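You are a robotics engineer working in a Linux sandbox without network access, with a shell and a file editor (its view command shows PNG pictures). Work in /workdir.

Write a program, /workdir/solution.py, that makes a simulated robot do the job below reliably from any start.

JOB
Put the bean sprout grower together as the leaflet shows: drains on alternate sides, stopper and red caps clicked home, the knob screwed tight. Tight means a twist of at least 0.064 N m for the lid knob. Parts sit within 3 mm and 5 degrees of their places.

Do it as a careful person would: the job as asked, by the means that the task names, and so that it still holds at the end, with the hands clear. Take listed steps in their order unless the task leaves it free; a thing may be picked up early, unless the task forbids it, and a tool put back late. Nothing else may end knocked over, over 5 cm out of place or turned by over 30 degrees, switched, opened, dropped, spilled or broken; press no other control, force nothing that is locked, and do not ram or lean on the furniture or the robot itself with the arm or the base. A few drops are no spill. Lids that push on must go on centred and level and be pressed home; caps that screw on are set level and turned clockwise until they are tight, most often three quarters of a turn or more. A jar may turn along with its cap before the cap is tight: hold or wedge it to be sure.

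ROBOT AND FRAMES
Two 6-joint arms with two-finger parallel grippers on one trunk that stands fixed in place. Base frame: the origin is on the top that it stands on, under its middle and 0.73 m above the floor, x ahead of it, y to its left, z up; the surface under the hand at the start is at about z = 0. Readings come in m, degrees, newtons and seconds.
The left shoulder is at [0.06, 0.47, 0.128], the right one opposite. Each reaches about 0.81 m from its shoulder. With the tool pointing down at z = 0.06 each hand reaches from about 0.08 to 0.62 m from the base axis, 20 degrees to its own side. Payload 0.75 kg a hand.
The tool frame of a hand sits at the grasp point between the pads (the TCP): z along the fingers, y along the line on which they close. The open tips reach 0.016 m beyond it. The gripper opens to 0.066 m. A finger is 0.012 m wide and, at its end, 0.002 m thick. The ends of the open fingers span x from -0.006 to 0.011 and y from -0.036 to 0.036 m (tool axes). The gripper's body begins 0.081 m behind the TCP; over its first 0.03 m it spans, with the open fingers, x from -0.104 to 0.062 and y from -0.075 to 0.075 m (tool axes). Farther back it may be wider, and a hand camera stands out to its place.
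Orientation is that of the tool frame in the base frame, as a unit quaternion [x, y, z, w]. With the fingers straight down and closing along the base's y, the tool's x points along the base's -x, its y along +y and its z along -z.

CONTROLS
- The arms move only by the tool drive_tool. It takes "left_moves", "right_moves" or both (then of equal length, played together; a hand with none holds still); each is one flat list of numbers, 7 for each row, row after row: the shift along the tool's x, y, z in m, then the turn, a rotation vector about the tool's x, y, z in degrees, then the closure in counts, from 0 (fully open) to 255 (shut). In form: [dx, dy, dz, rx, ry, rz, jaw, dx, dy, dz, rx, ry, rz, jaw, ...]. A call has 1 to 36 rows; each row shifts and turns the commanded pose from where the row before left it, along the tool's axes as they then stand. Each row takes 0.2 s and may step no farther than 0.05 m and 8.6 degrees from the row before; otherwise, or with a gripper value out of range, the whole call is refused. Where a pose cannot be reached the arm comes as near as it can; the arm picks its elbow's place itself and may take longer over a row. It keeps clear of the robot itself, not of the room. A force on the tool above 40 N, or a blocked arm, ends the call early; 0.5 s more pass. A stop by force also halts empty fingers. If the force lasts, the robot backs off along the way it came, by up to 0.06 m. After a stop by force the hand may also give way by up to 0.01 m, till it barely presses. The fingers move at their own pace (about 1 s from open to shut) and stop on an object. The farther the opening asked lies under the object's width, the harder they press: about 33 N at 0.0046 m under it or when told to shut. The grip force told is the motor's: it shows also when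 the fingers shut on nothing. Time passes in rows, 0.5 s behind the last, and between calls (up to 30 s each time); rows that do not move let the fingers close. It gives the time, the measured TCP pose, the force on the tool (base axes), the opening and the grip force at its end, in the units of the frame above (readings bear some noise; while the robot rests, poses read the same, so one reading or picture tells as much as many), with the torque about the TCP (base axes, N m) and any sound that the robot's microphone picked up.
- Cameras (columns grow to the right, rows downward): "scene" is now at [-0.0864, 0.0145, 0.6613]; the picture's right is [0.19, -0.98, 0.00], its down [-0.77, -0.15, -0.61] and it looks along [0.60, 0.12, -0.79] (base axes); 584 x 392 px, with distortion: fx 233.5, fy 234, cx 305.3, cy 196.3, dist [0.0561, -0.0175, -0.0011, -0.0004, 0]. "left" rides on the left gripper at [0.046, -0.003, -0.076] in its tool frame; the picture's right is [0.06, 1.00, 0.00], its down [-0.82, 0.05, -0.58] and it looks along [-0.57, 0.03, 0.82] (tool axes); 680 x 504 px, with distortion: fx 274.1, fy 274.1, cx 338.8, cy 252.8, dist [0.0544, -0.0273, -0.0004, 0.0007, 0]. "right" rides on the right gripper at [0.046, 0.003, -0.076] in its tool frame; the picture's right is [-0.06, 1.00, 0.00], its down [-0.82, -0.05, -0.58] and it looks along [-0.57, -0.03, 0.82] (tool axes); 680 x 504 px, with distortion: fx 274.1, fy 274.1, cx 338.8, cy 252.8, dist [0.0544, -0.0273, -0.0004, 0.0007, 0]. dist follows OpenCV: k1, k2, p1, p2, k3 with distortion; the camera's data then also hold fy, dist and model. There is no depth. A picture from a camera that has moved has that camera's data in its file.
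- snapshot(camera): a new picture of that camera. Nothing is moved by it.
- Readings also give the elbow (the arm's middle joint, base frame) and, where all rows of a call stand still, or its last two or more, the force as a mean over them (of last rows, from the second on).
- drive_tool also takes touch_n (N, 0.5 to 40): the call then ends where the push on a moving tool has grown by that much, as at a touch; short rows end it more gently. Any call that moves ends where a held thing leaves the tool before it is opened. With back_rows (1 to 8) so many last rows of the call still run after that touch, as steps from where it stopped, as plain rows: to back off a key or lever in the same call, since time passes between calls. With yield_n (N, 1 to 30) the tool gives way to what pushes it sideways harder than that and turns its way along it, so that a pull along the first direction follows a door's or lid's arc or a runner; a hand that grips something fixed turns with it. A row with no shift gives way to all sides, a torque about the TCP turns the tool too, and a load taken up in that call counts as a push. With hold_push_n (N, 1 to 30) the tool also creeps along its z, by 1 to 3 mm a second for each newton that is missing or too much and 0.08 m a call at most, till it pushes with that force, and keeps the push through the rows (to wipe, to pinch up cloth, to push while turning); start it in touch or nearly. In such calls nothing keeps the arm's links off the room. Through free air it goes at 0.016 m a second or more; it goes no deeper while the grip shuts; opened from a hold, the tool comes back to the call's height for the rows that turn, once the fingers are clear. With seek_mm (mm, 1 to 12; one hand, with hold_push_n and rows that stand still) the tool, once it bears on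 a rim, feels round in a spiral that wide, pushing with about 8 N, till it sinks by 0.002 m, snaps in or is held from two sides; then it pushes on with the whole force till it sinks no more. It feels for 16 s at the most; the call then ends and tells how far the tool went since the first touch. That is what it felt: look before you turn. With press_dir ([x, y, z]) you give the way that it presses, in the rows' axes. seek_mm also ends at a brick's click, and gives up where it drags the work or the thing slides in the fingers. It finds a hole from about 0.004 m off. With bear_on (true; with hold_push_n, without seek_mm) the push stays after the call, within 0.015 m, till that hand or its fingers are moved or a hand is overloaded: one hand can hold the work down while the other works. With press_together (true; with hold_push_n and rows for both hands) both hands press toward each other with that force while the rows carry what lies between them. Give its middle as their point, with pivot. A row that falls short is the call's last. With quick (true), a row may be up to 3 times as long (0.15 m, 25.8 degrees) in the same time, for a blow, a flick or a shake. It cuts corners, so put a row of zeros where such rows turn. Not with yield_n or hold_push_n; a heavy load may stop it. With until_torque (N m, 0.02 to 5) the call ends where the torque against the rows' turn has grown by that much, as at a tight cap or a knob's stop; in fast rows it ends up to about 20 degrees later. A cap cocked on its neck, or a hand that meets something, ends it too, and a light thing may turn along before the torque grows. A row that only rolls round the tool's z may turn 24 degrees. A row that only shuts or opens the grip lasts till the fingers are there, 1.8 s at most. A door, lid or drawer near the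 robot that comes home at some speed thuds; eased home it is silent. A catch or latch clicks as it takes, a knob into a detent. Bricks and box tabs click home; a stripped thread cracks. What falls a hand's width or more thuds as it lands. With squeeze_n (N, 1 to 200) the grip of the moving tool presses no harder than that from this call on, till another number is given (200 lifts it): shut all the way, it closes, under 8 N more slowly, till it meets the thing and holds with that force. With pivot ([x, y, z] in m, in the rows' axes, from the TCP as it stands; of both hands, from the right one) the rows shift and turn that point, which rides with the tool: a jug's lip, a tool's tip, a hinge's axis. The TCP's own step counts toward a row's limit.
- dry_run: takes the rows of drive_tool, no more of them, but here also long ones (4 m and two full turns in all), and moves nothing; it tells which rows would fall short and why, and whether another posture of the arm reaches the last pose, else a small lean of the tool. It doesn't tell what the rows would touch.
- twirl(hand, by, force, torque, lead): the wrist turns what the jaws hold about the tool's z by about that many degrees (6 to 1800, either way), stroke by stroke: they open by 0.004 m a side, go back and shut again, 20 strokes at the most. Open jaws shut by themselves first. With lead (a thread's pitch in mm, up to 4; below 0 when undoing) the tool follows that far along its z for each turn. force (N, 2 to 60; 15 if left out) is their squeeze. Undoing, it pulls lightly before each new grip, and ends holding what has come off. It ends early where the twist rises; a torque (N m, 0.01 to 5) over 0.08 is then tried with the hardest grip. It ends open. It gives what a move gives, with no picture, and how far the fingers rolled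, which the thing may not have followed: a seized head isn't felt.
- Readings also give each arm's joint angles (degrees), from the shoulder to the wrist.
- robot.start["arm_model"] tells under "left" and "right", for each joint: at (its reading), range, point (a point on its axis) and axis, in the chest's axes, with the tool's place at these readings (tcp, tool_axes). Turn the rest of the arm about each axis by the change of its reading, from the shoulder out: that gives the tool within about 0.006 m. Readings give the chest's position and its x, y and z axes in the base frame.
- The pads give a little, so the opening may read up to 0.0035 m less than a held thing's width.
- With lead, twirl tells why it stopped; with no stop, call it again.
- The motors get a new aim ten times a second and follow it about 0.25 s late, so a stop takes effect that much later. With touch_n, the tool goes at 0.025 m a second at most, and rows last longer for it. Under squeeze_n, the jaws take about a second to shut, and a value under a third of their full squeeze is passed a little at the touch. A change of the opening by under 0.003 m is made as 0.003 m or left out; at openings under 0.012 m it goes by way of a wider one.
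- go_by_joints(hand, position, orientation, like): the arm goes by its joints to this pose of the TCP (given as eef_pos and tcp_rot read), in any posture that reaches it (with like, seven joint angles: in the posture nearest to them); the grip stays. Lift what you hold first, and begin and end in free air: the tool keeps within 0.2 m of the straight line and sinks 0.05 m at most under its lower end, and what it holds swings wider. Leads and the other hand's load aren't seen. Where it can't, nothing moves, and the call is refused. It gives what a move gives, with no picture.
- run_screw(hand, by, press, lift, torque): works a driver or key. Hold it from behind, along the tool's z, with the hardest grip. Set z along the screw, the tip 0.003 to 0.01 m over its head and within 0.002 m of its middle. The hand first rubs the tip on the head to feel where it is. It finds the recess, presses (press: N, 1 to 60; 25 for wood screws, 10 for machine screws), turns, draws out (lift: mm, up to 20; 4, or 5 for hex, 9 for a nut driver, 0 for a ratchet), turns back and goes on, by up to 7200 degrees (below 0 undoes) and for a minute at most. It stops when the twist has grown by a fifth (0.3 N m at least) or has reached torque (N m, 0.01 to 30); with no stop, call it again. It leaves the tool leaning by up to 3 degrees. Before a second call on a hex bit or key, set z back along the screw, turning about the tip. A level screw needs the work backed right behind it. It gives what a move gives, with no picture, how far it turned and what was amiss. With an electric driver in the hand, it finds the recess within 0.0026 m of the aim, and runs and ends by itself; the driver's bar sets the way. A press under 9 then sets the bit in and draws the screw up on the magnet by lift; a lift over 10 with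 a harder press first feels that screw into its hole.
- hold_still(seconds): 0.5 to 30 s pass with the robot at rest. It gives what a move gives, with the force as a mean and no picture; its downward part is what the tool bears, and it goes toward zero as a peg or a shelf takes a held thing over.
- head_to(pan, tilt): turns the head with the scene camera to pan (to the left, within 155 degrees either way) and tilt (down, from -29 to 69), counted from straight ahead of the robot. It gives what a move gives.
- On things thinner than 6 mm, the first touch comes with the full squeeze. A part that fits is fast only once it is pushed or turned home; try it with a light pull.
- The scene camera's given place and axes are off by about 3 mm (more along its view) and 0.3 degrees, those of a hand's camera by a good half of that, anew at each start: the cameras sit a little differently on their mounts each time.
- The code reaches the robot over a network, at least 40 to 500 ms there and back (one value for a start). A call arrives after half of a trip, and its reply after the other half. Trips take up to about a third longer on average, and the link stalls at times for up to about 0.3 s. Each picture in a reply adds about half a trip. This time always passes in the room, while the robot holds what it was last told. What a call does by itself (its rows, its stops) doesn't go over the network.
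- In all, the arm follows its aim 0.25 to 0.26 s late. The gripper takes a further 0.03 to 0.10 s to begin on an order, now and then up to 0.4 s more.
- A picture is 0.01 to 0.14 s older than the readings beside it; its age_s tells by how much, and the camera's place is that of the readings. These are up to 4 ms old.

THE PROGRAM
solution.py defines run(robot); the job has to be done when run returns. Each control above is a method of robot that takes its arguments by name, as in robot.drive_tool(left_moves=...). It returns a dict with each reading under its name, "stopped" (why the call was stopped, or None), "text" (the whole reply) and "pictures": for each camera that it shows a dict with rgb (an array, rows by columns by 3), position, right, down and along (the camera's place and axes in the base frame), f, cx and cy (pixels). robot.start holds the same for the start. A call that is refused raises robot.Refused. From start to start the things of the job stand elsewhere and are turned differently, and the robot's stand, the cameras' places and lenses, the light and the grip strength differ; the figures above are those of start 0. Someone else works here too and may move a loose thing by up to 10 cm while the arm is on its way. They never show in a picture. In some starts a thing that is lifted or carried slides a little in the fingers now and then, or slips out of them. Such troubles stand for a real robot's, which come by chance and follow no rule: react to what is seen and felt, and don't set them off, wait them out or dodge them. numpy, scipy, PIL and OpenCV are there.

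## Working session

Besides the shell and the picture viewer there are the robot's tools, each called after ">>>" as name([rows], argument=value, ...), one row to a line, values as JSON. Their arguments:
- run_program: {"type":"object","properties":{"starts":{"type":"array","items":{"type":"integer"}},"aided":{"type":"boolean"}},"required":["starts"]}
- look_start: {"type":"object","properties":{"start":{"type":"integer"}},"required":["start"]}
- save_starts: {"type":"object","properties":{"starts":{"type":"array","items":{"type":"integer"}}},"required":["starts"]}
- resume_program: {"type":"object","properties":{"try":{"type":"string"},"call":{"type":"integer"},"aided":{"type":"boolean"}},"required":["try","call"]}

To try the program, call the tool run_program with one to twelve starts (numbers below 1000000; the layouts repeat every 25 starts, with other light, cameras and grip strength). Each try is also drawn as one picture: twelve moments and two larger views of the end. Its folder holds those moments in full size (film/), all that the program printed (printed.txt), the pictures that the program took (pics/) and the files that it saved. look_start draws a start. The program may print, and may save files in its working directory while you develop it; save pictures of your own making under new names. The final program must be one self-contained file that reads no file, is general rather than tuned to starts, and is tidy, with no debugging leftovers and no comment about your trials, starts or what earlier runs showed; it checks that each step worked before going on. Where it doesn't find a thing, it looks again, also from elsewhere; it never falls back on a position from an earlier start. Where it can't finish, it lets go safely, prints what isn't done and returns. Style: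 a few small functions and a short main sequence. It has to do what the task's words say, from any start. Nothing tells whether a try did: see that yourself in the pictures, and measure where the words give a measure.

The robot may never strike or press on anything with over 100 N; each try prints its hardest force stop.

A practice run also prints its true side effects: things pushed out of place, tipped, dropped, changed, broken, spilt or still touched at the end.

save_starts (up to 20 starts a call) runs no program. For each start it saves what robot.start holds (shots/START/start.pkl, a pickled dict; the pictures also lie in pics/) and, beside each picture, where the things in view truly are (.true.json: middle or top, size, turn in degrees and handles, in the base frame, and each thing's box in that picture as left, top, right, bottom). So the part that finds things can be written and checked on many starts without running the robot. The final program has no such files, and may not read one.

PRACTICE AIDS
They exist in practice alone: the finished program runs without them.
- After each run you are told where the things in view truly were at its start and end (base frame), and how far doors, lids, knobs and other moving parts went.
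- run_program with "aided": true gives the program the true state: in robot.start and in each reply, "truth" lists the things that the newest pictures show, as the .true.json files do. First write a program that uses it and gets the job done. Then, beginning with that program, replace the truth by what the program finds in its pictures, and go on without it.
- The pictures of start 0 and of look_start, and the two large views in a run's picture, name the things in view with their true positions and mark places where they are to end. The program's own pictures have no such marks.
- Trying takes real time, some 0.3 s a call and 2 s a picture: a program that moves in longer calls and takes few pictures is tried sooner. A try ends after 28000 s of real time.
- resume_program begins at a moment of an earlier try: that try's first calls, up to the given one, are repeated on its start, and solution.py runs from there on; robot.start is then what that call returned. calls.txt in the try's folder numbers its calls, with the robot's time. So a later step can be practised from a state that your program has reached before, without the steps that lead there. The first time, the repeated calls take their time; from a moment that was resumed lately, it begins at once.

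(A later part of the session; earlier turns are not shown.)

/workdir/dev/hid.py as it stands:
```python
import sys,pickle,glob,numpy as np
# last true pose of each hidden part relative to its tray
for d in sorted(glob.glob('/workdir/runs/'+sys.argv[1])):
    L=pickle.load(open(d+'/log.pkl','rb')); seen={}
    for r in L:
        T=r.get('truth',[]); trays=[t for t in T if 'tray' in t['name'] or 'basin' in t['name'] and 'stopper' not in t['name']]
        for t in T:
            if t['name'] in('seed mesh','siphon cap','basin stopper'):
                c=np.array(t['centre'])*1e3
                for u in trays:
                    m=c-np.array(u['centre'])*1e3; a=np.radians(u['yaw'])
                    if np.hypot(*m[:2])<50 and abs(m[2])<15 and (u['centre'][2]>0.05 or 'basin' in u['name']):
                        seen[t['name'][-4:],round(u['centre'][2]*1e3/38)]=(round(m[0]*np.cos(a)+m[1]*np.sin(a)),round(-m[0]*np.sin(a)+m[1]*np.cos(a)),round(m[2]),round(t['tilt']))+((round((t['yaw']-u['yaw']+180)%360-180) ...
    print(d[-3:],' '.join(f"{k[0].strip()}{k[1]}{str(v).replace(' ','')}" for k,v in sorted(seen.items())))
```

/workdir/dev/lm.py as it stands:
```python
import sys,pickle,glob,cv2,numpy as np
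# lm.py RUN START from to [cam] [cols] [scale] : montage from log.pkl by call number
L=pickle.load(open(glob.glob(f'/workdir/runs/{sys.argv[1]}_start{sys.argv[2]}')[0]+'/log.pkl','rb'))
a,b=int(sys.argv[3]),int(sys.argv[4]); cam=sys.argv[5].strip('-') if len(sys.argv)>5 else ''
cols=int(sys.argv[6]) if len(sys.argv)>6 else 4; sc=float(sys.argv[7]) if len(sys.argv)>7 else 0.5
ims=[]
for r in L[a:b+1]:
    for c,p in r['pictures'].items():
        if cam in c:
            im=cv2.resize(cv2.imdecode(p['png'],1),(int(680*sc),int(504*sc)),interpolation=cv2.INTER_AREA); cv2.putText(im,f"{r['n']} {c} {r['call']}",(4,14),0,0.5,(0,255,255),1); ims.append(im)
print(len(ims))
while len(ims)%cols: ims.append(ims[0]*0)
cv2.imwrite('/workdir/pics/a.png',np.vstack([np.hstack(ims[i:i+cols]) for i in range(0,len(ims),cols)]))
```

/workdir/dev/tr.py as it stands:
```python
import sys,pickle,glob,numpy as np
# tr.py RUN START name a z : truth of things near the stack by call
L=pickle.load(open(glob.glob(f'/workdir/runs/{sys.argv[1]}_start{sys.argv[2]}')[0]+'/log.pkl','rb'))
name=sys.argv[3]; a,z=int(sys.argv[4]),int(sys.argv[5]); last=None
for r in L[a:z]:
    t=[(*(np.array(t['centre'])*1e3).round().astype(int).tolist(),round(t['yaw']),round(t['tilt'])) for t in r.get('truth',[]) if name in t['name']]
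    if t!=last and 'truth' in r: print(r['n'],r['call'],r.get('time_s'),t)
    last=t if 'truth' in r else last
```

>>> run_program(starts=[356,357,358,359,360,361,362,363,364,365,366,367], aided=true)

```text
start 356: the program ran to its end; ended at 738 s after 437 calls; force stops 0; side effects: none; picture: runs/043_start356/film.png
truly, at the start (base frame, m): drip basin middle [0.267, -0.021, 0.028], turned -91.0 degrees; sprouting tray middle [0.179, 0.154, 0.022], turned -116.0 degrees; seed mesh middle [0.254, -0.175, 0.012], turned -89.0 degrees; sprouting tray middle [0.24, 0.341, 0.022], turned -76.0 degrees; seed mesh middle [0.194, -0.34, 0.012], turned -91.0 degrees; sprouting tray middle [0.388, 0.152, 0.022], turned -94.0 degrees; seed mesh middle [0.425, -0.156, 0.012], turned -78.0 degrees; watering tray middle [0.421, 0.326, 0.022], turned -59.0 degrees; grower lid middle [0.44, -0.334, 0.018], turned -76.0 degrees; basin stopper middle [0.486, 0.062, 0.017], turned -92.0 degrees; siphon cap middle [0.429, 0.053, 0.012], turned -63.0 degrees; siphon cap middle [0.373, -0.039, 0.012], turned -88.0 degrees; siphon cap middle [0.362, 0.022, 0.012], turned -92.0 degrees; siphon cap middle [0.422, -0.018, 0.012], turned -102.0 degrees; lid knob middle [0.47, 0.002, 0.013], turned -108.0 degrees; sprout grower leaflet middle [0.656, -0.015, 0.133], turned -82.0 degrees
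truly, at the end (base frame, m): drip basin middle [0.207, -0.018, 0.028], turned -88.0 degrees; sprouting tray middle [0.207, -0.018, 0.071], turned -88.0 degrees; sprouting tray middle [0.207, -0.018, 0.109], turned 92.0 degrees; sprouting tray middle [0.207, -0.018, 0.147], turned -89.0 degrees; watering tray middle [0.207, -0.018, 0.185], turned 90.0 degrees; grower lid middle [0.207, -0.018, 0.219], turned -90.0 degrees; lid knob middle [0.207, -0.018, 0.238], turned -19.0 degrees; mung bean tin middle [0.342, 0.51, 0.067], turned -90.0 degrees; rinsing jug middle [0.351, -0.51, 0.06], turned -90.0 degrees
The grower is put together.

start 357: the program ran to its end; ended at 813 s after 472 calls; force stops 0; side effects: none; picture: runs/043_start357/film.png
truly, at the start (base frame, m): drip basin middle [0.246, -0.066, 0.028], turned -91.0 degrees; sprouting tray middle [0.173, 0.113, 0.022], turned -103.0 degrees; seed mesh middle [0.239, -0.219, 0.012], turned -81.0 degrees; sprouting tray middle [0.23, 0.298, 0.022], turned -80.0 degrees; seed mesh middle [0.214, -0.397, 0.012], turned -66.0 degrees; sprouting tray middle [0.446, 0.126, 0.022], turned -89.0 degrees; seed mesh middle [0.422, -0.242, 0.012], turned -88.0 degrees; watering tray middle [0.458, 0.304, 0.022], turned -99.0 degrees; grower lid middle [0.407, -0.384, 0.018], turned -91.0 degrees; basin stopper middle [0.497, -0.032, 0.017], turned -84.0 degrees; siphon cap middle [0.44, 0.001, 0.012], turned -77.0 degrees; siphon cap middle [0.449, -0.051, 0.012], turned -119.0 degrees; siphon cap middle [0.413, -0.044, 0.012], turned -91.0 degrees; siphon cap middle [0.462, -0.096, 0.012], turned -85.0 degrees; lid knob middle [0.352, -0.053, 0.013], turned -66.0 degrees; sprout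 grower leaflet middle [0.659, -0.176, 0.133], turned -98.0 degrees
truly, at the end (base frame, m): drip basin middle [0.202, -0.041, 0.028], turned -91.0 degrees; sprouting tray middle [0.202, -0.04, 0.071], turned -92.0 degrees; sprouting tray middle [0.202, -0.04, 0.109], turned 88.0 degrees; sprouting tray middle [0.202, -0.04, 0.147], turned -92.0 degrees; watering tray middle [0.202, -0.04, 0.185], turned 88.0 degrees; grower lid middle [0.202, -0.039, 0.219], turned -91.0 degrees; lid knob middle [0.202, -0.039, 0.238], turned 53.0 degrees; mung bean tin middle [0.342, 0.46, 0.067], turned -90.0 degrees; rinsing jug middle [0.351, -0.56, 0.06], turned -90.0 degrees
The grower is put together.

start 358: the program ran to its end; ended at 720 s after 430 calls; force stops 0; side effects: none; picture: runs/043_start358/film.png
truly, at the start (base frame, m): drip basin middle [0.257, 0.02, 0.028], turned -92.0 degrees; sprouting tray middle [0.229, 0.175, 0.022], turned -84.0 degrees; seed mesh middle [0.206, -0.157, 0.012], turned -62.0 degrees; sprouting tray middle [0.261, 0.354, 0.022], turned -95.0 degrees; seed mesh middle [0.216, -0.323, 0.012], turned -72.0 degrees; sprouting tray middle [0.437, 0.178, 0.022], turned -95.0 degrees; seed mesh middle [0.385, -0.148, 0.012], turned -94.0 degrees; watering tray middle [0.465, 0.352, 0.022], turned -110.0 degrees; grower lid middle [0.433, -0.333, 0.018], turned -90.0 degrees; basin stopper middle [0.509, 0.004, 0.017], turned -99.0 degrees; siphon cap middle [0.342, 0.131, 0.012], turned -73.0 degrees; siphon cap middle [0.365, -0.059, 0.012], turned -91.0 degrees; siphon cap middle [0.445, 0.044, 0.012], turned -81.0 degrees; siphon cap middle [0.482, -0.094, 0.012], turned -84.0 degrees; lid knob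 middle [0.359, -0.005, 0.013], turned -85.0 degrees; sprout grower leaflet middle [0.649, -0.099, 0.133], turned -92.0 degrees
truly, at the end (base frame, m): drip basin middle [0.22, 0.014, 0.028], turned -90.0 degrees; sprouting tray middle [0.221, 0.015, 0.071], turned -90.0 degrees; sprouting tray middle [0.22, 0.015, 0.109], turned 90.0 degrees; sprouting tray middle [0.22, 0.016, 0.147], turned -90.0 degrees; watering tray middle [0.22, 0.016, 0.185], turned 90.0 degrees; grower lid middle [0.219, 0.016, 0.219], turned -90.0 degrees; lid knob middle [0.219, 0.016, 0.238], turned -40.0 degrees; mung bean tin middle [0.342, 0.51, 0.067], turned -90.0 degrees; rinsing jug middle [0.351, -0.51, 0.06], turned -90.0 degrees
The grower is put together.

start 359: the program ran to its end; ended at 781 s after 433 calls; force stops 0; side effects: none; picture: runs/043_start359/film.png
truly, at the start (base frame, m): drip basin middle [0.268, 0.002, 0.028], turned -77.0 degrees; sprouting tray middle [0.21, 0.176, 0.022], turned -94.0 degrees; seed mesh middle [0.233, -0.155, 0.012], turned -89.0 degrees; sprouting tray middle [0.256, 0.356, 0.022], turned -84.0 degrees; seed mesh middle [0.213, -0.323, 0.012], turned -60.0 degrees; sprouting tray middle [0.449, 0.154, 0.022], turned -94.0 degrees; seed mesh middle [0.44, -0.17, 0.012], turned -94.0 degrees; watering tray middle [0.443, 0.304, 0.022], turned -94.0 degrees; grower lid middle [0.493, -0.317, 0.018], turned -90.0 degrees; basin stopper middle [0.464, 0.042, 0.017], turned -90.0 degrees; siphon cap middle [0.332, 0.15, 0.012], turned -65.0 degrees; siphon cap middle [0.452, -0.01, 0.012], turned -107.0 degrees; siphon cap middle [0.423, 0.046, 0.012], turned -75.0 degrees; siphon cap middle [0.413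, -0.047, 0.012], turned -72.0 degrees; lid knob middle [0.5, -0.01, 0.013], turned -93.0 degrees; sprout grower leaflet middle [0.631, 0.077, 0.133], turned -90.0 degrees
truly, at the end (base frame, m): drip basin middle [0.206, 0.011, 0.028], turned -88.0 degrees; sprouting tray middle [0.206, 0.012, 0.071], turned -88.0 degrees; sprouting tray middle [0.207, 0.012, 0.109], turned 92.0 degrees; sprouting tray middle [0.207, 0.012, 0.147], turned -88.0 degrees; watering tray middle [0.207, 0.013, 0.185], turned 92.0 degrees; grower lid middle [0.207, 0.013, 0.219], turned -88.0 degrees; lid knob middle [0.207, 0.013, 0.238], turned -180.0 degrees; mung bean tin middle [0.342, 0.51, 0.067], turned -90.0 degrees; rinsing jug middle [0.351, -0.51, 0.06], turned -90.0 degrees
The grower is put together.

start 360: the program ran to its end; ended at 830 s after 451 calls; force stops 0; side effects: none; picture: runs/043_start360/film.png
truly, at the start (base frame, m): drip basin middle [0.279, -0.051, 0.028], turned -102.0 degrees; sprouting tray middle [0.204, 0.128, 0.022], turned -97.0 degrees; seed mesh middle [0.191, -0.223, 0.012], turned -80.0 degrees; sprouting tray middle [0.201, 0.291, 0.022], turned -99.0 degrees; seed mesh middle [0.237, -0.396, 0.012], turned -83.0 degrees; sprouting tray middle [0.388, 0.12, 0.022], turned -82.0 degrees; seed mesh middle [0.388, -0.235, 0.012], turned -116.0 degrees; watering tray middle [0.499, 0.29, 0.022], turned -110.0 degrees; grower lid middle [0.463, -0.405, 0.018], turned -73.0 degrees; basin stopper middle [0.482, 0.009, 0.017], turned -70.0 degrees; siphon cap middle [0.438, 0.018, 0.012], turned -92.0 degrees; siphon cap middle [0.418, -0.033, 0.012], turned -79.0 degrees; siphon cap middle [0.388, 0.004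, 0.012], turned -100.0 degrees; siphon cap middle [0.409, -0.095, 0.012], turned -101.0 degrees; lid knob middle [0.475, -0.065, 0.013], turned -87.0 degrees; mung bean tin middle [0.342, 0.46, 0.067], turned -90.0 degrees
truly, at the end (base frame, m): drip basin middle [0.196, -0.031, 0.028], turned -104.0 degrees; sprouting tray middle [0.197, -0.031, 0.071], turned -104.0 degrees; sprouting tray middle [0.198, -0.031, 0.147], turned -104.0 degrees; sprouting tray middle [0.197, -0.031, 0.109], turned 76.0 degrees; watering tray middle [0.198, -0.031, 0.185], turned 76.0 degrees; grower lid middle [0.198, -0.031, 0.219], turned -104.0 degrees; lid knob middle [0.198, -0.031, 0.238], turned 21.0 degrees; mung bean tin middle [0.342, 0.46, 0.067], turned -90.0 degrees; rinsing jug middle [0.351, -0.56, 0.06], turned -90.0 degrees
The grower is put together.

start 361: the program ran to its end; ended at 438 s after 241 calls; force stops 0; side effects: none; picture: runs/043_start361/film.png
truly, at the start (base frame, m): drip basin middle [0.244, -0.007, 0.028], turned -91.0 degrees; sprouting tray middle [0.19, 0.155, 0.022], turned -102.0 degrees; seed mesh middle [0.231, -0.169, 0.012], turned -113.0 degrees; sprouting tray middle [0.239, 0.348, 0.022], turned -67.0 degrees; seed mesh middle [0.223, -0.35, 0.012], turned -103.0 degrees; sprouting tray middle [0.397, 0.181, 0.022], turned -91.0 degrees; seed mesh middle [0.394, -0.152, 0.012], turned -93.0 degrees; watering tray middle [0.509, 0.332, 0.022], turned -90.0 degrees; grower lid middle [0.406, -0.323, 0.018], turned -85.0 degrees; basin stopper middle [0.448, 0.051, 0.017], turned -91.0 degrees; siphon cap middle [0.459, -0.014, 0.012], turned -68.0 degrees; siphon cap middle [0.339, -0.053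, 0.012], turned -82.0 degrees; siphon cap middle [0.382, -0.055, 0.012], turned -76.0 degrees; siphon cap middle [0.46, -0.064, 0.012], turned -73.0 degrees; lid knob middle [0.357, 0.046, 0.013], turned -121.0 degrees; mung bean tin middle [0.342, 0.51, 0.067], turned -90.0 degrees
truly, at the end (base frame, m): drip basin middle [0.21, -0.009, 0.028], turned -88.0 degrees; sprouting tray middle [0.078, -0.084, 0.049], turned -125.0 degrees; seed mesh middle [0.231, -0.169, 0.012], turned -113.0 degrees; sprouting tray middle [0.242, 0.346, 0.022], turned -66.0 degrees; seed mesh middle [0.223, -0.35, 0.012], turned -103.0 degrees; sprouting tray middle [0.216, -0.009, 0.074], turned -88.0 degrees; seed mesh middle [0.394, -0.152, 0.012], turned -93.0 degrees; watering tray middle [0.509, 0.332, 0.022], turned -90.0 degrees; grower lid middle [0.406, -0.323, 0.018], turned -85.0 degrees; siphon cap middle [0.459, -0.014, 0.012], turned -68.0 degrees; siphon cap middle [0.339, -0.053, 0.012], turned -82.0 degrees; siphon cap middle [0.382, -0.055, 0.012], turned -76.0 degrees; siphon cap middle [0.46, -0.064, 0.012], turned -73.0 degrees; lid knob middle [0.357, 0.046, 0.013], turned -121.0 degrees; mung bean tin middle [0.342, 0.51, 0.067], turned -90.0 degrees; rinsing jug middle [0.351, -0.51, 0.06], turned -90.0 degrees
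Trying again: the left arm has not got there.
Trying again: the green tray is not to be seen.
Trying again: the green tray is not seen in the hand.
Trying again: the left arm has not got there.
Trying again: the green tray is not to be seen.
Trying again: the stack is not seen well.
Giving up: the green tray is not in its place. Not done: 1 x lid, 1 x blue tray, 3 x mesh, 3 x green tray, 4 x cap, 1 x knob.

start 362: the program ran to its end; ended at 804 s after 437 calls; force stops 0; side effects: none; picture: runs/043_start362/film.png
truly, at the start (base frame, m): drip basin middle [0.268, -0.001, 0.028], turned -83.0 degrees; sprouting tray middle [0.242, 0.175, 0.022], turned -93.0 degrees; seed mesh middle [0.263, -0.163, 0.012], turned -80.0 degrees; sprouting tray middle [0.251, 0.353, 0.022], turned -78.0 degrees; seed mesh middle [0.258, -0.325, 0.012], turned -60.0 degrees; sprouting tray middle [0.43, 0.17, 0.022], turned -97.0 degrees; seed mesh middle [0.449, -0.153, 0.012], turned -97.0 degrees; watering tray middle [0.425, 0.364, 0.022], turned -93.0 degrees; grower lid middle [0.482, -0.325, 0.018], turned -103.0 degrees; basin stopper middle [0.515, 0.056, 0.017], turned -76.0 degrees; siphon cap middle [0.462, 0.036, 0.012], turned -91.0 degrees; siphon cap middle [0.37, 0.03, 0.012], turned -103.0 degrees; siphon cap middle [0.412, -0.057, 0.012], turned -72.0 degrees; siphon cap middle [0.42, -0.003, 0.012], turned -69.0 degrees; lid knob middle [0.498, -0.026, 0.013], turned -82.0 degrees; sprout grower leaflet middle [0.659, 0.116, 0.133], turned -86.0 degrees
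truly, at the end (base frame, m): drip basin middle [0.209, -0.02, 0.028], turned -82.0 degrees; sprouting tray middle [0.21, -0.019, 0.071], turned -82.0 degrees; sprouting tray middle [0.21, -0.019, 0.109], turned 98.0 degrees; sprouting tray middle [0.21, -0.018, 0.147], turned -82.0 degrees; watering tray middle [0.21, -0.018, 0.185], turned 98.0 degrees; grower lid middle [0.21, -0.019, 0.219], turned -82.0 degrees; lid knob middle [0.21, -0.019, 0.238], turned 31.0 degrees; mung bean tin middle [0.342, 0.51, 0.067], turned -90.0 degrees; rinsing jug middle [0.351, -0.51, 0.06], turned -90.0 degrees
The grower is put together.

start 363: the program ran to its end; ended at 1041 s after 478 calls; force stops 1, the hardest at 47 N; side effects: none; picture: runs/043_start363/film.png
truly, at the start (base frame, m): drip basin middle [0.282, -0.004, 0.028], turned -88.0 degrees; sprouting tray middle [0.197, 0.157, 0.022], turned -91.0 degrees; seed mesh middle [0.254, -0.165, 0.012], turned -84.0 degrees; sprouting tray middle [0.242, 0.344, 0.022], turned -79.0 degrees; seed mesh middle [0.225, -0.36, 0.012], turned -91.0 degrees; sprouting tray middle [0.368, 0.177, 0.022], turned -78.0 degrees; seed mesh middle [0.464, -0.164, 0.012], turned -101.0 degrees; watering tray middle [0.458, 0.359, 0.022], turned -99.0 degrees; grower lid middle [0.415, -0.329, 0.018], turned -91.0 degrees; basin stopper middle [0.476, 0.129, 0.017], turned -59.0 degrees; siphon cap middle [0.381, 0.055, 0.012], turned -70.0 degrees; siphon cap middle [0.44, 0.051, 0.012], turned -95.0 degrees; siphon cap middle [0.395, -0.045, 0.012], turned -89.0 degrees; siphon cap middle [0.379, -0.007, 0.012], turned -78.0 degrees; lid knob middle [0.463, 0.002, 0.013], turned -99.0 degrees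; mung bean tin middle [0.342, 0.51, 0.067], turned -90.0 degrees
truly, at the end (base frame, m): drip basin middle [0.208, -0.016, 0.028], turned -90.0 degrees; sprouting tray middle [0.208, -0.016, 0.071], turned -90.0 degrees; sprouting tray middle [0.208, -0.017, 0.147], turned -89.0 degrees; sprouting tray middle [0.208, -0.017, 0.109], turned 91.0 degrees; watering tray middle [0.208, -0.017, 0.185], turned 92.0 degrees; grower lid middle [0.208, -0.017, 0.219], turned -88.0 degrees; lid knob middle [0.208, -0.017, 0.238], turned -126.0 degrees; mung bean tin middle [0.342, 0.51, 0.067], turned -90.0 degrees; rinsing jug middle [0.351, -0.51, 0.06], turned -90.0 degrees
Trying again: the mesh is not in the fingers.
Trying again: the right arm has not got there.
The grower is put together.

start 364: the program ran to its end; ended at 762 s after 433 calls; force stops 0; side effects: none; picture: runs/043_start364/film.png
truly, at the start (base frame, m): drip basin middle [0.258, -0.012, 0.028], turned -81.0 degrees; sprouting tray middle [0.204, 0.167, 0.022], turned -86.0 degrees; seed mesh middle [0.22, -0.172, 0.012], turned -103.0 degrees; sprouting tray middle [0.258, 0.351, 0.022], turned -105.0 degrees; seed mesh middle [0.239, -0.337, 0.012], turned -67.0 degrees; sprouting tray middle [0.378, 0.155, 0.022], turned -86.0 degrees; seed mesh middle [0.42, -0.148, 0.012], turned -88.0 degrees; watering tray middle [0.46, 0.363, 0.022], turned -100.0 degrees; grower lid middle [0.401, -0.312, 0.018], turned -90.0 degrees; basin stopper middle [0.449, 0.049, 0.017], turned -93.0 degrees; siphon cap middle [0.37, 0.041, 0.012], turned -89.0 degrees; siphon cap middle [0.409, 0.018, 0.012], turned -97.0 degrees; siphon cap middle [0.395, -0.045, 0.012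], turned -109.0 degrees; siphon cap middle [0.452, -0.06, 0.012], turned -90.0 degrees; lid knob middle [0.462, -0.021, 0.013], turned -91.0 degrees; sprout grower leaflet middle [0.65, -0.049, 0.133], turned -75.0 degrees
truly, at the end (base frame, m): drip basin middle [0.212, -0.015, 0.028], turned -89.0 degrees; sprouting tray middle [0.212, -0.015, 0.071], turned -89.0 degrees; sprouting tray middle [0.212, -0.013, 0.147], turned -89.0 degrees; sprouting tray middle [0.212, -0.014, 0.109], turned 91.0 degrees; watering tray middle [0.212, -0.013, 0.185], turned 91.0 degrees; grower lid middle [0.212, -0.012, 0.219], turned -88.0 degrees; lid knob middle [0.212, -0.012, 0.238], turned 12.0 degrees; mung bean tin middle [0.342, 0.51, 0.067], turned -90.0 degrees; rinsing jug middle [0.351, -0.51, 0.06], turned -90.0 degrees
The grower is put together.

start 365: the program ran to its end; ended at 779 s after 434 calls; force stops 0; side effects: none; picture: runs/043_start365/film.png
truly, at the start (base frame, m): drip basin middle [0.282, 0.009, 0.028], turned -107.0 degrees; sprouting tray middle [0.245, 0.181, 0.022], turned -96.0 degrees; seed mesh middle [0.243, -0.169, 0.012], turned -72.0 degrees; sprouting tray middle [0.248, 0.351, 0.022], turned -97.0 degrees; seed mesh middle [0.237, -0.345, 0.012], turned -63.0 degrees; sprouting tray middle [0.403, 0.181, 0.022], turned -92.0 degrees; seed mesh middle [0.397, -0.158, 0.012], turned -86.0 degrees; watering tray middle [0.467, 0.34, 0.022], turned -87.0 degrees; grower lid middle [0.408, -0.324, 0.018], turned -99.0 degrees; basin stopper middle [0.475, 0.065, 0.017], turned -120.0 degrees; siphon cap middle [0.419, 0.066, 0.012], turned -99.0 degrees; siphon cap middle [0.399, 0.022, 0.012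], turned -95.0 degrees; siphon cap middle [0.419, -0.023, 0.012], turned -108.0 degrees; siphon cap middle [0.447, -0.066, 0.012], turned -112.0 degrees; lid knob middle [0.474, 0.003, 0.013], turned -75.0 degrees; sprout grower leaflet middle [0.628, -0.037, 0.133], turned -93.0 degrees
truly, at the end (base frame, m): drip basin middle [0.199, -0.016, 0.028], turned -92.0 degrees; sprouting tray middle [0.199, -0.017, 0.109], turned 89.0 degrees; sprouting tray middle [0.199, -0.016, 0.071], turned -92.0 degrees; sprouting tray middle [0.2, -0.017, 0.147], turned -91.0 degrees; watering tray middle [0.2, -0.018, 0.185], turned 89.0 degrees; grower lid middle [0.2, -0.018, 0.219], turned -91.0 degrees; lid knob middle [0.2, -0.018, 0.238], turned 28.0 degrees; mung bean tin middle [0.342, 0.51, 0.067], turned -90.0 degrees; rinsing jug middle [0.351, -0.51, 0.06], turned -90.0 degrees
The grower is put together.

start 366: the program ran to its end; ended at 822 s after 453 calls; force stops 0; side effects: none; picture: runs/043_start366/film.png
truly, at the start (base frame, m): drip basin middle [0.277, 0.012, 0.028], turned -79.0 degrees; sprouting tray middle [0.224, 0.187, 0.022], turned -91.0 degrees; seed mesh middle [0.187, -0.17, 0.012], turned -95.0 degrees; sprouting tray middle [0.253, 0.338, 0.022], turned -89.0 degrees; seed mesh middle [0.221, -0.352, 0.012], turned -57.0 degrees; sprouting tray middle [0.405, 0.183, 0.022], turned -94.0 degrees; seed mesh middle [0.429, -0.199, 0.012], turned -84.0 degrees; watering tray middle [0.427, 0.356, 0.022], turned -87.0 degrees; grower lid middle [0.469, -0.357, 0.018], turned -81.0 degrees; basin stopper middle [0.504, 0.043, 0.017], turned -96.0 degrees; siphon cap middle [0.453, 0.024, 0.012], turned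 -78.0 degrees; siphon cap middle [0.417, -0.08, 0.012], turned -103.0 degrees; siphon cap middle [0.326, -0.105, 0.012], turned -120.0 degrees; siphon cap middle [0.503, -0.03, 0.012], turned -114.0 degrees; lid knob middle [0.491, -0.106, 0.013], turned -88.0 degrees; mung bean tin middle [0.342, 0.51, 0.067], turned -90.0 degrees
truly, at the end (base frame, m): drip basin middle [0.206, -0.014, 0.028], turned -77.0 degrees; sprouting tray middle [0.206, -0.015, 0.071], turned -77.0 degrees; sprouting tray middle [0.207, -0.015, 0.109], turned 103.0 degrees; sprouting tray middle [0.207, -0.015, 0.147], turned -78.0 degrees; watering tray middle [0.207, -0.015, 0.185], turned 102.0 degrees; grower lid middle [0.207, -0.015, 0.219], turned -78.0 degrees; lid knob middle [0.207, -0.015, 0.238], turned -73.0 degrees; mung bean tin middle [0.342, 0.51, 0.067], turned -90.0 degrees; rinsing jug middle [0.351, -0.51, 0.06], turned -90.0 degrees
The grower is put together.

start 367: the program ran to its end; ended at 785 s after 449 calls; force stops 0; side effects: none; picture: runs/043_start367/film.png
truly, at the start (base frame, m): drip basin middle [0.307, -0.064, 0.028], turned -90.0 degrees; sprouting tray middle [0.138, 0.045, 0.022], turned -71.0 degrees; seed mesh middle [0.219, -0.235, 0.012], turned -89.0 degrees; sprouting tray middle [0.165, 0.294, 0.022], turned -83.0 degrees; seed mesh middle [0.252, -0.414, 0.012], turned -87.0 degrees; sprouting tray middle [0.324, 0.121, 0.022], turned -96.0 degrees; seed mesh middle [0.417, -0.213, 0.012], turned -94.0 degrees; watering tray middle [0.386, 0.277, 0.022], turned -87.0 degrees; grower lid middle [0.458, -0.384, 0.018], turned -49.0 degrees; basin stopper middle [0.489, 0.049, 0.017], turned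 -75.0 degrees; siphon cap middle [0.423, 0.051, 0.012], turned -98.0 degrees; siphon cap middle [0.438, -0.002, 0.012], turned -114.0 degrees; siphon cap middle [0.409, -0.125, 0.012], turned -93.0 degrees; siphon cap middle [0.322, -0.24, 0.012], turned -88.0 degrees; lid knob middle [0.46, -0.049, 0.013], turned -78.0 degrees; sprout grower leaflet middle [0.651, 0.025, 0.133], turned -81.0 degrees
truly, at the end (base frame, m): drip basin middle [0.206, -0.016, 0.028], turned -87.0 degrees; sprouting tray middle [0.206, -0.016, 0.071], turned -88.0 degrees; sprouting tray middle [0.206, -0.017, 0.147], turned -87.0 degrees; sprouting tray middle [0.206, -0.017, 0.109], turned 92.0 degrees; watering tray middle [0.206, -0.018, 0.185], turned 93.0 degrees; grower lid middle [0.206, -0.018, 0.219], turned -87.0 degrees; lid knob middle [0.206, -0.018, 0.238], turned -74.0 degrees; mung bean tin middle [0.342, 0.46, 0.067], turned -90.0 degrees; rinsing jug middle [0.351, -0.56, 0.06], turned -90.0 degrees
The grower is put together.
```

```bash
cd /workdir/dev; sed -n '/===== green tray/,$p' ../runs/043_start361/notes.txt | cut -c1-330 | head -70; python3 tr.py 043 361 sprouting 55 245 | head -40
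```

```text
===== green tray 61
plan 16.209775146912754 left [ 192.41  154.37    0.     -0.     -0.   -102.35] grip 0.0 0.0 place 0.0
  look left 0.9
  travel left 12 cost 0.0 0.0
  find green tray [-0.18  0.01  1.21 -0.16 -0.02 -0.11] share 0.88 count 143 score 0.63
  pipe marks {0: 93, 90: 4, 180: 5, 270: 22}
plan 16.22661678989474 left [ 192.45  154.55    1.21   -0.13    0.13 -102.46] grip 0.0 0.0 place 0.0
  travel left 3 cost 0.0 0.0
  find green tray [ 0.02 -0.24  0.66  0.19 -0.02 -0.04] share 0.88 count 83 score 0.67
  over grip 0.03991691233054695
  over grip 0.33638622333979384
  at grip [-0.73  0.82 -0.84 -0.11 -0.09  0.07]
  closed 2.1
  travel left 4 cost 0.1 0.1
  find green tray [ 1.48  0.2   0.37 -0.51  0.01 -0.08] share 0.97 count 31 score 0.50
  look right 2.6
  travel right 9 cost 0.0 0.0
  find basin [ 3.92  2.79 -1.07  0.19  0.51  0.22] share 0.92 count 218 score 0.14
  travel left 7 cost 0.0 0.0
   # 75 drive_tool stopped in row 7 (left hand): the held thing left the tool; the commanded pose is now the measured one ['stopped in row 7 (left hand): the held thing left the tool; the commanded pose is now the measured one']
  TROUBLE the left arm has not got there 75
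  travel left 10 cost 0.0 0.0
  travel right 8 cost 0.0 0.0
  look right 0.9
  travel right 9 cost 0.0 0.0
  find basin [ 1.39 -2.52  0.85 -0.1   0.69 -0.23] share 0.55 count 82 score 0.13
plan 7.634721754583851 left [212.35  -8.84   0.     0.     0.   -88.38] grip 90.0 0.0 place 0.0
  travel right 9 cost 0.0 0.0
  travel left 12 cost 0.0 0.0
  find green tray [ 0.44 -3.77 -0.42 -0.01 -0.01  0.2 ] share 0.09 count 5 score -0.00
  travel left 12 cost 0.0 0.0
  look right 0.8
  travel right 9 cost 0.0 0.0
  travel right 9 cost 0.0 0.0
  look left 1.0
  travel left 11 cost 0.0 0.0
  travel left 11 cost 0.0 0.0
  look right 0.8
  travel right 6 cost 0.0 0.0
  travel right 5 cost 0.0 0.0
  look left 0.7
  travel left 10 cost 0.0 0.0
  look left 1.2
  travel left 8 cost 0.0 0.0
  travel left 9 cost 0.0 0.0
  look right 0.9
  travel right 5 cost 0.0 0.0
  travel right 6 cost 0.0 0.0
  look left 0.7
  travel left 6 cost 0.0 0.0
  travel left 6 cost 0.0 0.0
  look right 0.9
  travel right 8 cost 0.0 0.0
  travel right 8 cost 0.0 0.0
  look left 0.8
  travel left 6 cost 0.0 0.0
  travel left 6 cost 0.0 0.0
  look right 0.5
  travel right 4 cost 0.0 0.0
  travel right 4 cost 0.0 0.0
  look left 0.8
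  travel left 5 cost 0.0 0.0
  TROUBLE the green tray is not to be seen 117
  travel left 5 cost 0.0 0.0
  look right 1.0
  travel right 9 cost 0.0 0.0
  find basin [-0.82  0.53  0.68  0.02  1.3   0.06] share 0.61 count 114 score 0.17
plan 20.0 left [400.89 178.89   0.    -0.    -0.   -91.58] grip -90.00000000000001 0.0 place 0.0
  travel right 9 cost 0.0 0.0
  look left 1.0
55 drive_tool 116.5 [(190, 155, 22, -102, 0), (239, 348, 22, -67, 0), (397, 181, 22, -91, 0)]
70 drive_tool 135.8 [(190, 155, 51, -103, 1), (239, 348, 22, -67, 0), (397, 181, 22, -91, 0)]
71 drive_tool 137.3 [(149, 129, 106, -89, 0), (239, 348, 22, -67, 0), (397, 181, 22, -91, 0)]
72 snapshot None [(149, 128, 107, -89, 0), (239, 348, 22, -67, 0), (397, 181, 22, -91, 0)]
73 drive_tool 140.3 [(149, 128, 108, -89, 0), (239, 348, 22, -67, 0), (397, 181, 22, -91, 0)]
75 drive_tool 143.1 [(190, 52, 77, -93, 0), (239, 348, 22, -67, 0), (397, 181, 22, -91, 0)]
129 drive_tool 238.6 [(190, 52, 77, -93, 0), (239, 348, 22, -67, 0), (397, 180, 22, -91, 0)]
130 drive_tool 240.1 [(190, 52, 77, -93, 0), (239, 348, 22, -67, 0), (395, 181, 47, -91, 1)]
131 drive_tool 242.2 [(116, -12, 74, -70, 21), (239, 348, 22, -67, 0), (198, 113, 110, -70, 2)]
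132 snapshot None [(116, -12, 73, -70, 21), (239, 348, 22, -67, 0), (198, 113, 110, -70, 2)]
133 drive_tool 243.8 [(118, -12, 70, -72, 19), (239, 348, 22, -67, 0), (206, 141, 22, -68, 0)]
143 drive_tool 264.9 [(118, -12, 70, -73, 19), (239, 348, 22, -67, 0), (206, 141, 22, -68, 0)]
148 drive_tool 271.9 [(118, -12, 70, -73, 20), (239, 348, 22, -67, 0), (206, 141, 22, -68, 0)]
151 drive_tool 276.1 [(118, -12, 70, -73, 20), (239, 348, 22, -67, 0), (206, 141, 48, -68, 0)]
152 drive_tool 278.2 [(117, -13, 68, -75, 22), (239, 348, 22, -67, 0), (147, 123, 106, -88, 0)]
154 drive_tool 281.0 [(117, -13, 68, -75, 22), (239, 348, 22, -67, 0), (148, 123, 106, -88, 0)]
156 drive_tool 284.6 [(78, -84, 49, -125, 25), (239, 348, 22, -67, 0), (221, -9, 84, -88, 8)]
157 drive_tool 285.7 [(78, -84, 49, -125, 25), (239, 348, 22, -67, 0), (217, -9, 76, -88, 1)]
158 drive_tool 287.3 [(78, -84, 49, -125, 25), (239, 348, 22, -67, 0), (216, -9, 74, -88, 3)]
219 drive_tool 390.4 [(78, -84, 49, -125, 25), (238, 347, 22, -67, 0), (216, -9, 74, -88, 3)]
220 drive_tool 391.6 [(78, -84, 49, -125, 25), (239, 349, 52, -67, 0), (216, -9, 74, -88, 3)]
221 drive_tool 393.9 [(78, -84, 49, -125, 25), (148, 122, 102, -88, 3), (216, -9, 74, -88, 3)]
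222 snapshot None [(78, -84, 49, -125, 25), (148, 122, 103, -88, 3), (216, -9, 74, -88, 3)]
223 drive_tool 396.9 [(78, -84, 49, -125, 25), (148, 121, 103, -88, 3), (216, -9, 74, -88, 3)]
226 drive_tool 405.1 [(78, -84, 49, -125, 25), (151, 124, 102, -88, 4), (216, -9, 74, -88, 3)]
230 drive_tool 414.7 [(78, -84, 49, -125, 25), (151, 123, 102, -88, 4), (216, -9, 74, -88, 3)]
231 drive_tool 415.8 [(78, -84, 49, -125, 25), (151, 124, 102, -88, 5), (216, -9, 74, -88, 3)]
233 drive_tool 418.5 [(78, -84, 49, -125, 25), (151, 125, 102, -88, 5), (216, -9, 74, -88, 3)]
235 drive_tool 424.5 [(78, -84, 49, -125, 25), (152, 125, 140, -88, 6), (216, -9, 74, -88, 3)]
236 drive_tool 426.8 [(78, -84, 49, -125, 25), (152, 124, 140, -88, 6), (216, -9, 74, -88, 3)]
237 drive_tool 430.1 [(78, -84, 49, -125, 25), (252, 344, 44, -66, 8), (216, -9, 74, -88, 3)]
238 drive_tool 432.5 [(78, -84, 49, -125, 25), (242, 346, 22, -66, 0), (216, -9, 74, -88, 3)]
```

```bash
cd /workdir/dev; grep -n "TROUBLE" -B12 -A6 ../runs/043_start363/notes.txt | cut -c1-260; python3 hid.py '043_*'
```

```text
79-  find green tray [ 0.02 -0.06  0.39  0.1   0.07  0.34] share 0.93 count 153 score 0.33
80-  sits [ 0.02 -0.06  0.39  0.1   0.07  0.34] <207 -16 71 yaw -90 tilt 0>
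81-  travel right 9 cost 0.3 0.2
82-===== mesh 81
83-plan 15.967897486717561 right [ 259.28 -164.06    0.      0.      0.    -83.66] grip 180.0 0.0 place 0.0
84-  travel left 10 cost 0.0 0.0
85-  travel right 8 cost 0.0 0.0
86-  find mesh [-0.29 -0.9   1.53 -0.32  0.24 -0.05] share 0.95 count 110 score 0.66
87-  over grip -0.18345399738786838
88-  over grip 0.03564164831589167
89-  at grip [ 0.97 -0.64 -0.54  0.04 -0.07  0.35]
90-  closed 0.0
91:  TROUBLE the mesh is not in the fingers 88
92-  travel right 8 cost 0.0 0.0
93-  look right 1.0
94-  travel right 9 cost 0.0 0.0
95-  find green tray [ 2.38 -0.28  0.12  0.31 -0.5   0.22] share 0.99 count 101 score 0.74
96-plan 20.0 right [ 471.12 -160.06    0.     -0.     -0.   -100.19] grip 180.0 0.0 place 0.0
97-  travel right 11 cost 0.0 0.0
--
178-  find green tray [ 0.57  0.08  0.26 -0.29  0.29 -0.02] share 0.89 count 127 score 0.36
179-  sits [ 0.57  0.08  0.26 -0.29  0.29 -0.02] <208 -16 109 yaw 90 tilt 0>
180-  travel right 13 cost 0.0 0.0
181-===== mesh 169
182-plan 23.0 right [ 232.07 -360.28    0.     -0.     -0.    -90.59] grip 0.0 14.999999999999996 place 0.0
183-  travel left 18 cost 0.0 0.0
184-  travel right 21 cost 0.0 0.0
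185-  find mesh [-1.07 -0.56  1.38 -0.29  0.07  0.14] share 0.95 count 79 score 0.71
186-  over grip 0.6094086426330385
187-  over grip 1.5825380741783555
188-  at grip [-0.46  1.48 -1.66 -0.27  0.17 -0.15]
189-   # 180 drive_tool stopped in row 1 (right hand): the force on the tool passed its limit at 47 N (the readings are from after the stop); the commanded pose is now the measured one ['stopped in row 1 (right hand): the force on the tool passed its limit at 
190:  TROUBLE the right arm has not got there 180
191-  travel right 21 cost 0.0 0.0
192-  look right 1.1
193-  travel right 7 cost 0.0 0.0
194-  find green tray [ 0.3   0.56  1.48  0.08 -0.79  0.22] share 0.76 count 106 score 0.16
195-plan 23.728603502134256 right [ 258.35 -163.87    0.      0.      0.    -83.71] grip 0.0 0.0 place 0.0
196-  travel right 20 cost 0.0 0.0
356 cap2(36,0,-2,0) cap3(36,1,-2,0) cap4(36,-1,-2,0) cap5(36,1,-2,0) mesh2(0,0,-2,0,0) mesh3(1,0,-2,0,0) mesh4(0,0,-2,0,0) pper1(0,0,-8,0)
357 cap2(36,0,-2,0) cap3(36,0,-2,0) cap4(36,0,-2,0) cap5(36,0,-2,0) mesh2(0,0,-2,0,0) mesh3(0,-1,-2,0,0) mesh4(0,0,-2,0,0) pper1(0,0,-8,0)
358 cap2(36,-1,-2,0) cap3(36,-1,-2,0) cap4(36,0,-2,0) cap5(36,0,-2,0) mesh2(0,0,-2,0,0) mesh3(1,0,-2,0,0) mesh4(0,0,-2,0,0) pper1(0,0,-8,0)
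359 cap2(36,0,-2,0) cap3(36,0,-2,0) cap4(36,0,-2,0) cap5(36,0,-2,0) mesh2(0,0,-2,0,0) mesh3(0,0,-2,0,0) mesh4(-1,0,-2,0,0) pper1(0,0,-8,0)
360 cap2(36,0,-2,0) cap3(36,0,-2,0) cap4(36,0,-2,0) cap5(36,1,-2,0) mesh2(0,-1,-2,0,0) mesh3(0,-1,-2,0,0) mesh4(-1,0,-2,0,0) pper1(0,0,-8,0)
361 pper1(0,0,-8,0)
362 cap2(36,-1,-2,0) cap3(36,0,-2,0) cap4(36,0,-2,0) cap5(36,0,-2,0) mesh2(1,-1,-2,0,-1) mesh3(1,0,-2,0,-1) mesh4(0,0,-2,0,0) pper1(0,0,-8,0)
363 cap2(36,0,-2,0) cap3(36,0,-2,0) cap4(36,0,-2,0) cap5(36,0,-1,0) mesh2(0,-1,-2,0,1) mesh3(0,0,-2,0,0) mesh4(0,0,-2,0,0) pper1(0,0,-8,0)
364 cap2(36,0,-2,0) cap3(36,0,-2,0) cap4(36,0,-2,0) cap5(36,0,-2,0) mesh2(-1,0,-2,0,0) mesh3(0,0,-2,0,0) mesh4(1,0,-2,0,0) pper1(0,0,-8,0)
365 cap2(36,0,-2,0) cap3(36,0,-2,0) cap4(36,0,-2,0) cap5(36,0,-2,0) mesh2(0,0,-2,0,1) mesh3(1,-1,-2,0,-1) mesh4(0,0,-2,0,0) pper1(0,0,-8,0)
366 cap2(36,1,-2,0) cap3(37,0,-2,0) cap4(36,0,-2,0) cap5(36,1,-2,0) mesh2(-1,1,-2,0,0) mesh3(1,0,-2,0,0) mesh4(0,0,-2,0,0) pper1(0,0,-8,0)
367 cap2(36,1,-2,0) cap3(36,0,-2,0) cap4(36,0,-2,0) cap5(36,0,-2,0) mesh2(0,0,-2,0,0) mesh3(0,0,-2,0,0) mesh4(0,0,-2,0,-1) pper1(0,0,-8,0)
```

```bash
cd /workdir/dev; ls -d ../runs/0{1[6-9],2?,3?,4?}_* | wc -l; for d in ../runs/0{1[6-9],2?,3?,4?}_*; do [ -f $d/notes.txt ] && awk -v d=${d##*/} '/=====/{k=$2" "$3} /held thing left/{print d, k, $2, $7, $8, "| prev:", p} {p=substr($0,1,60)}' $d/notes.txt; done; echo; for d in ../runs/026_* ../runs/033_*; do echo -n "${d##*/}: "; sort $d/printed.txt | uniq -c | grep -v together | tr -s ' ' | tr '\n' ';' | cut -c1-200; echo; done; python3 lm.py 043 361 72 90 - 3 0.7
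```

```text
139
025_start230 lid 331 339 4 (right | prev:   closed 22.700000000000003
027_start307 blue tray 300 4 (left | prev:   closed 2.2
032_start318 lid 393 401 4 (right | prev:   closed 22.599999999999998
034_start336 green tray 255 3 (left | prev:   closed 2.0
039_start347 green tray 79 4 (left | prev:   travel left 4 cost 0.0 0.0
039_start352 green tray 140 3 (left | prev:   closed 2.1
043_start361 green tray 75 7 (left | prev:   travel left 7 cost 0.0 0.0
043_start361 green tray 156 11 (left | prev:   travel left 7 cost 0.0 0.0

026_start300:  1 Giving up: the cap is not in its place. Not fitted: 1 x lid, 1 x blue tray, 1 x mesh, 1 x green tray, 3 x cap, 1 x knob.; 2 Trying again: no cap is seen well enough to be taken.; 1 Trying again: th

026_start301: 
026_start302:  1 Trying again: the green tray is not in the fingers.;

026_start303: 
026_start304:  1 Giving up: the cap is not in its place. Not fitted: 1 x lid, 1 x blue tray, 1 x mesh, 1 x green tray, 3 x cap, 1 x knob.; 1 Trying again: the cap does not go on.; 5 Trying again: the stack is not s

026_start305: 
026_start306: 
026_start307:  2 Trying again: the knob is not in the fingers.; 3 Trying again: the right arm has not got there.;

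026_start308:  1 Trying again: the mesh is not in the fingers.;

026_start309: 
026_start310:  1 Trying again: the green tray is not seen in the hand.; 1 Trying again: the mesh is not in the fingers.; 2 Trying again: the stack is not seen well.;

026_start311: 
033_start332: 
033_start333:  1 Trying again: the mesh is not in the fingers.;

033_start334:  1 Trying again: the cap does not go on.;

033_start335: 
033_start336:  1 Giving up: the knob does not come tight. Not fitted: 1 x knob.;

033_start337: 
033_start338: 
033_start339: 
033_start340: 
033_start341: 
033_start342: 
033_start343:  1 Giving up: the green tray is not in its place. Not fitted: 1 x lid, 1 x blue tray, 1 x mesh, 1 x green tray, 2 x cap, 1 x knob.; 6 Trying again: no hand can bring the green tray to its place.;

6
```

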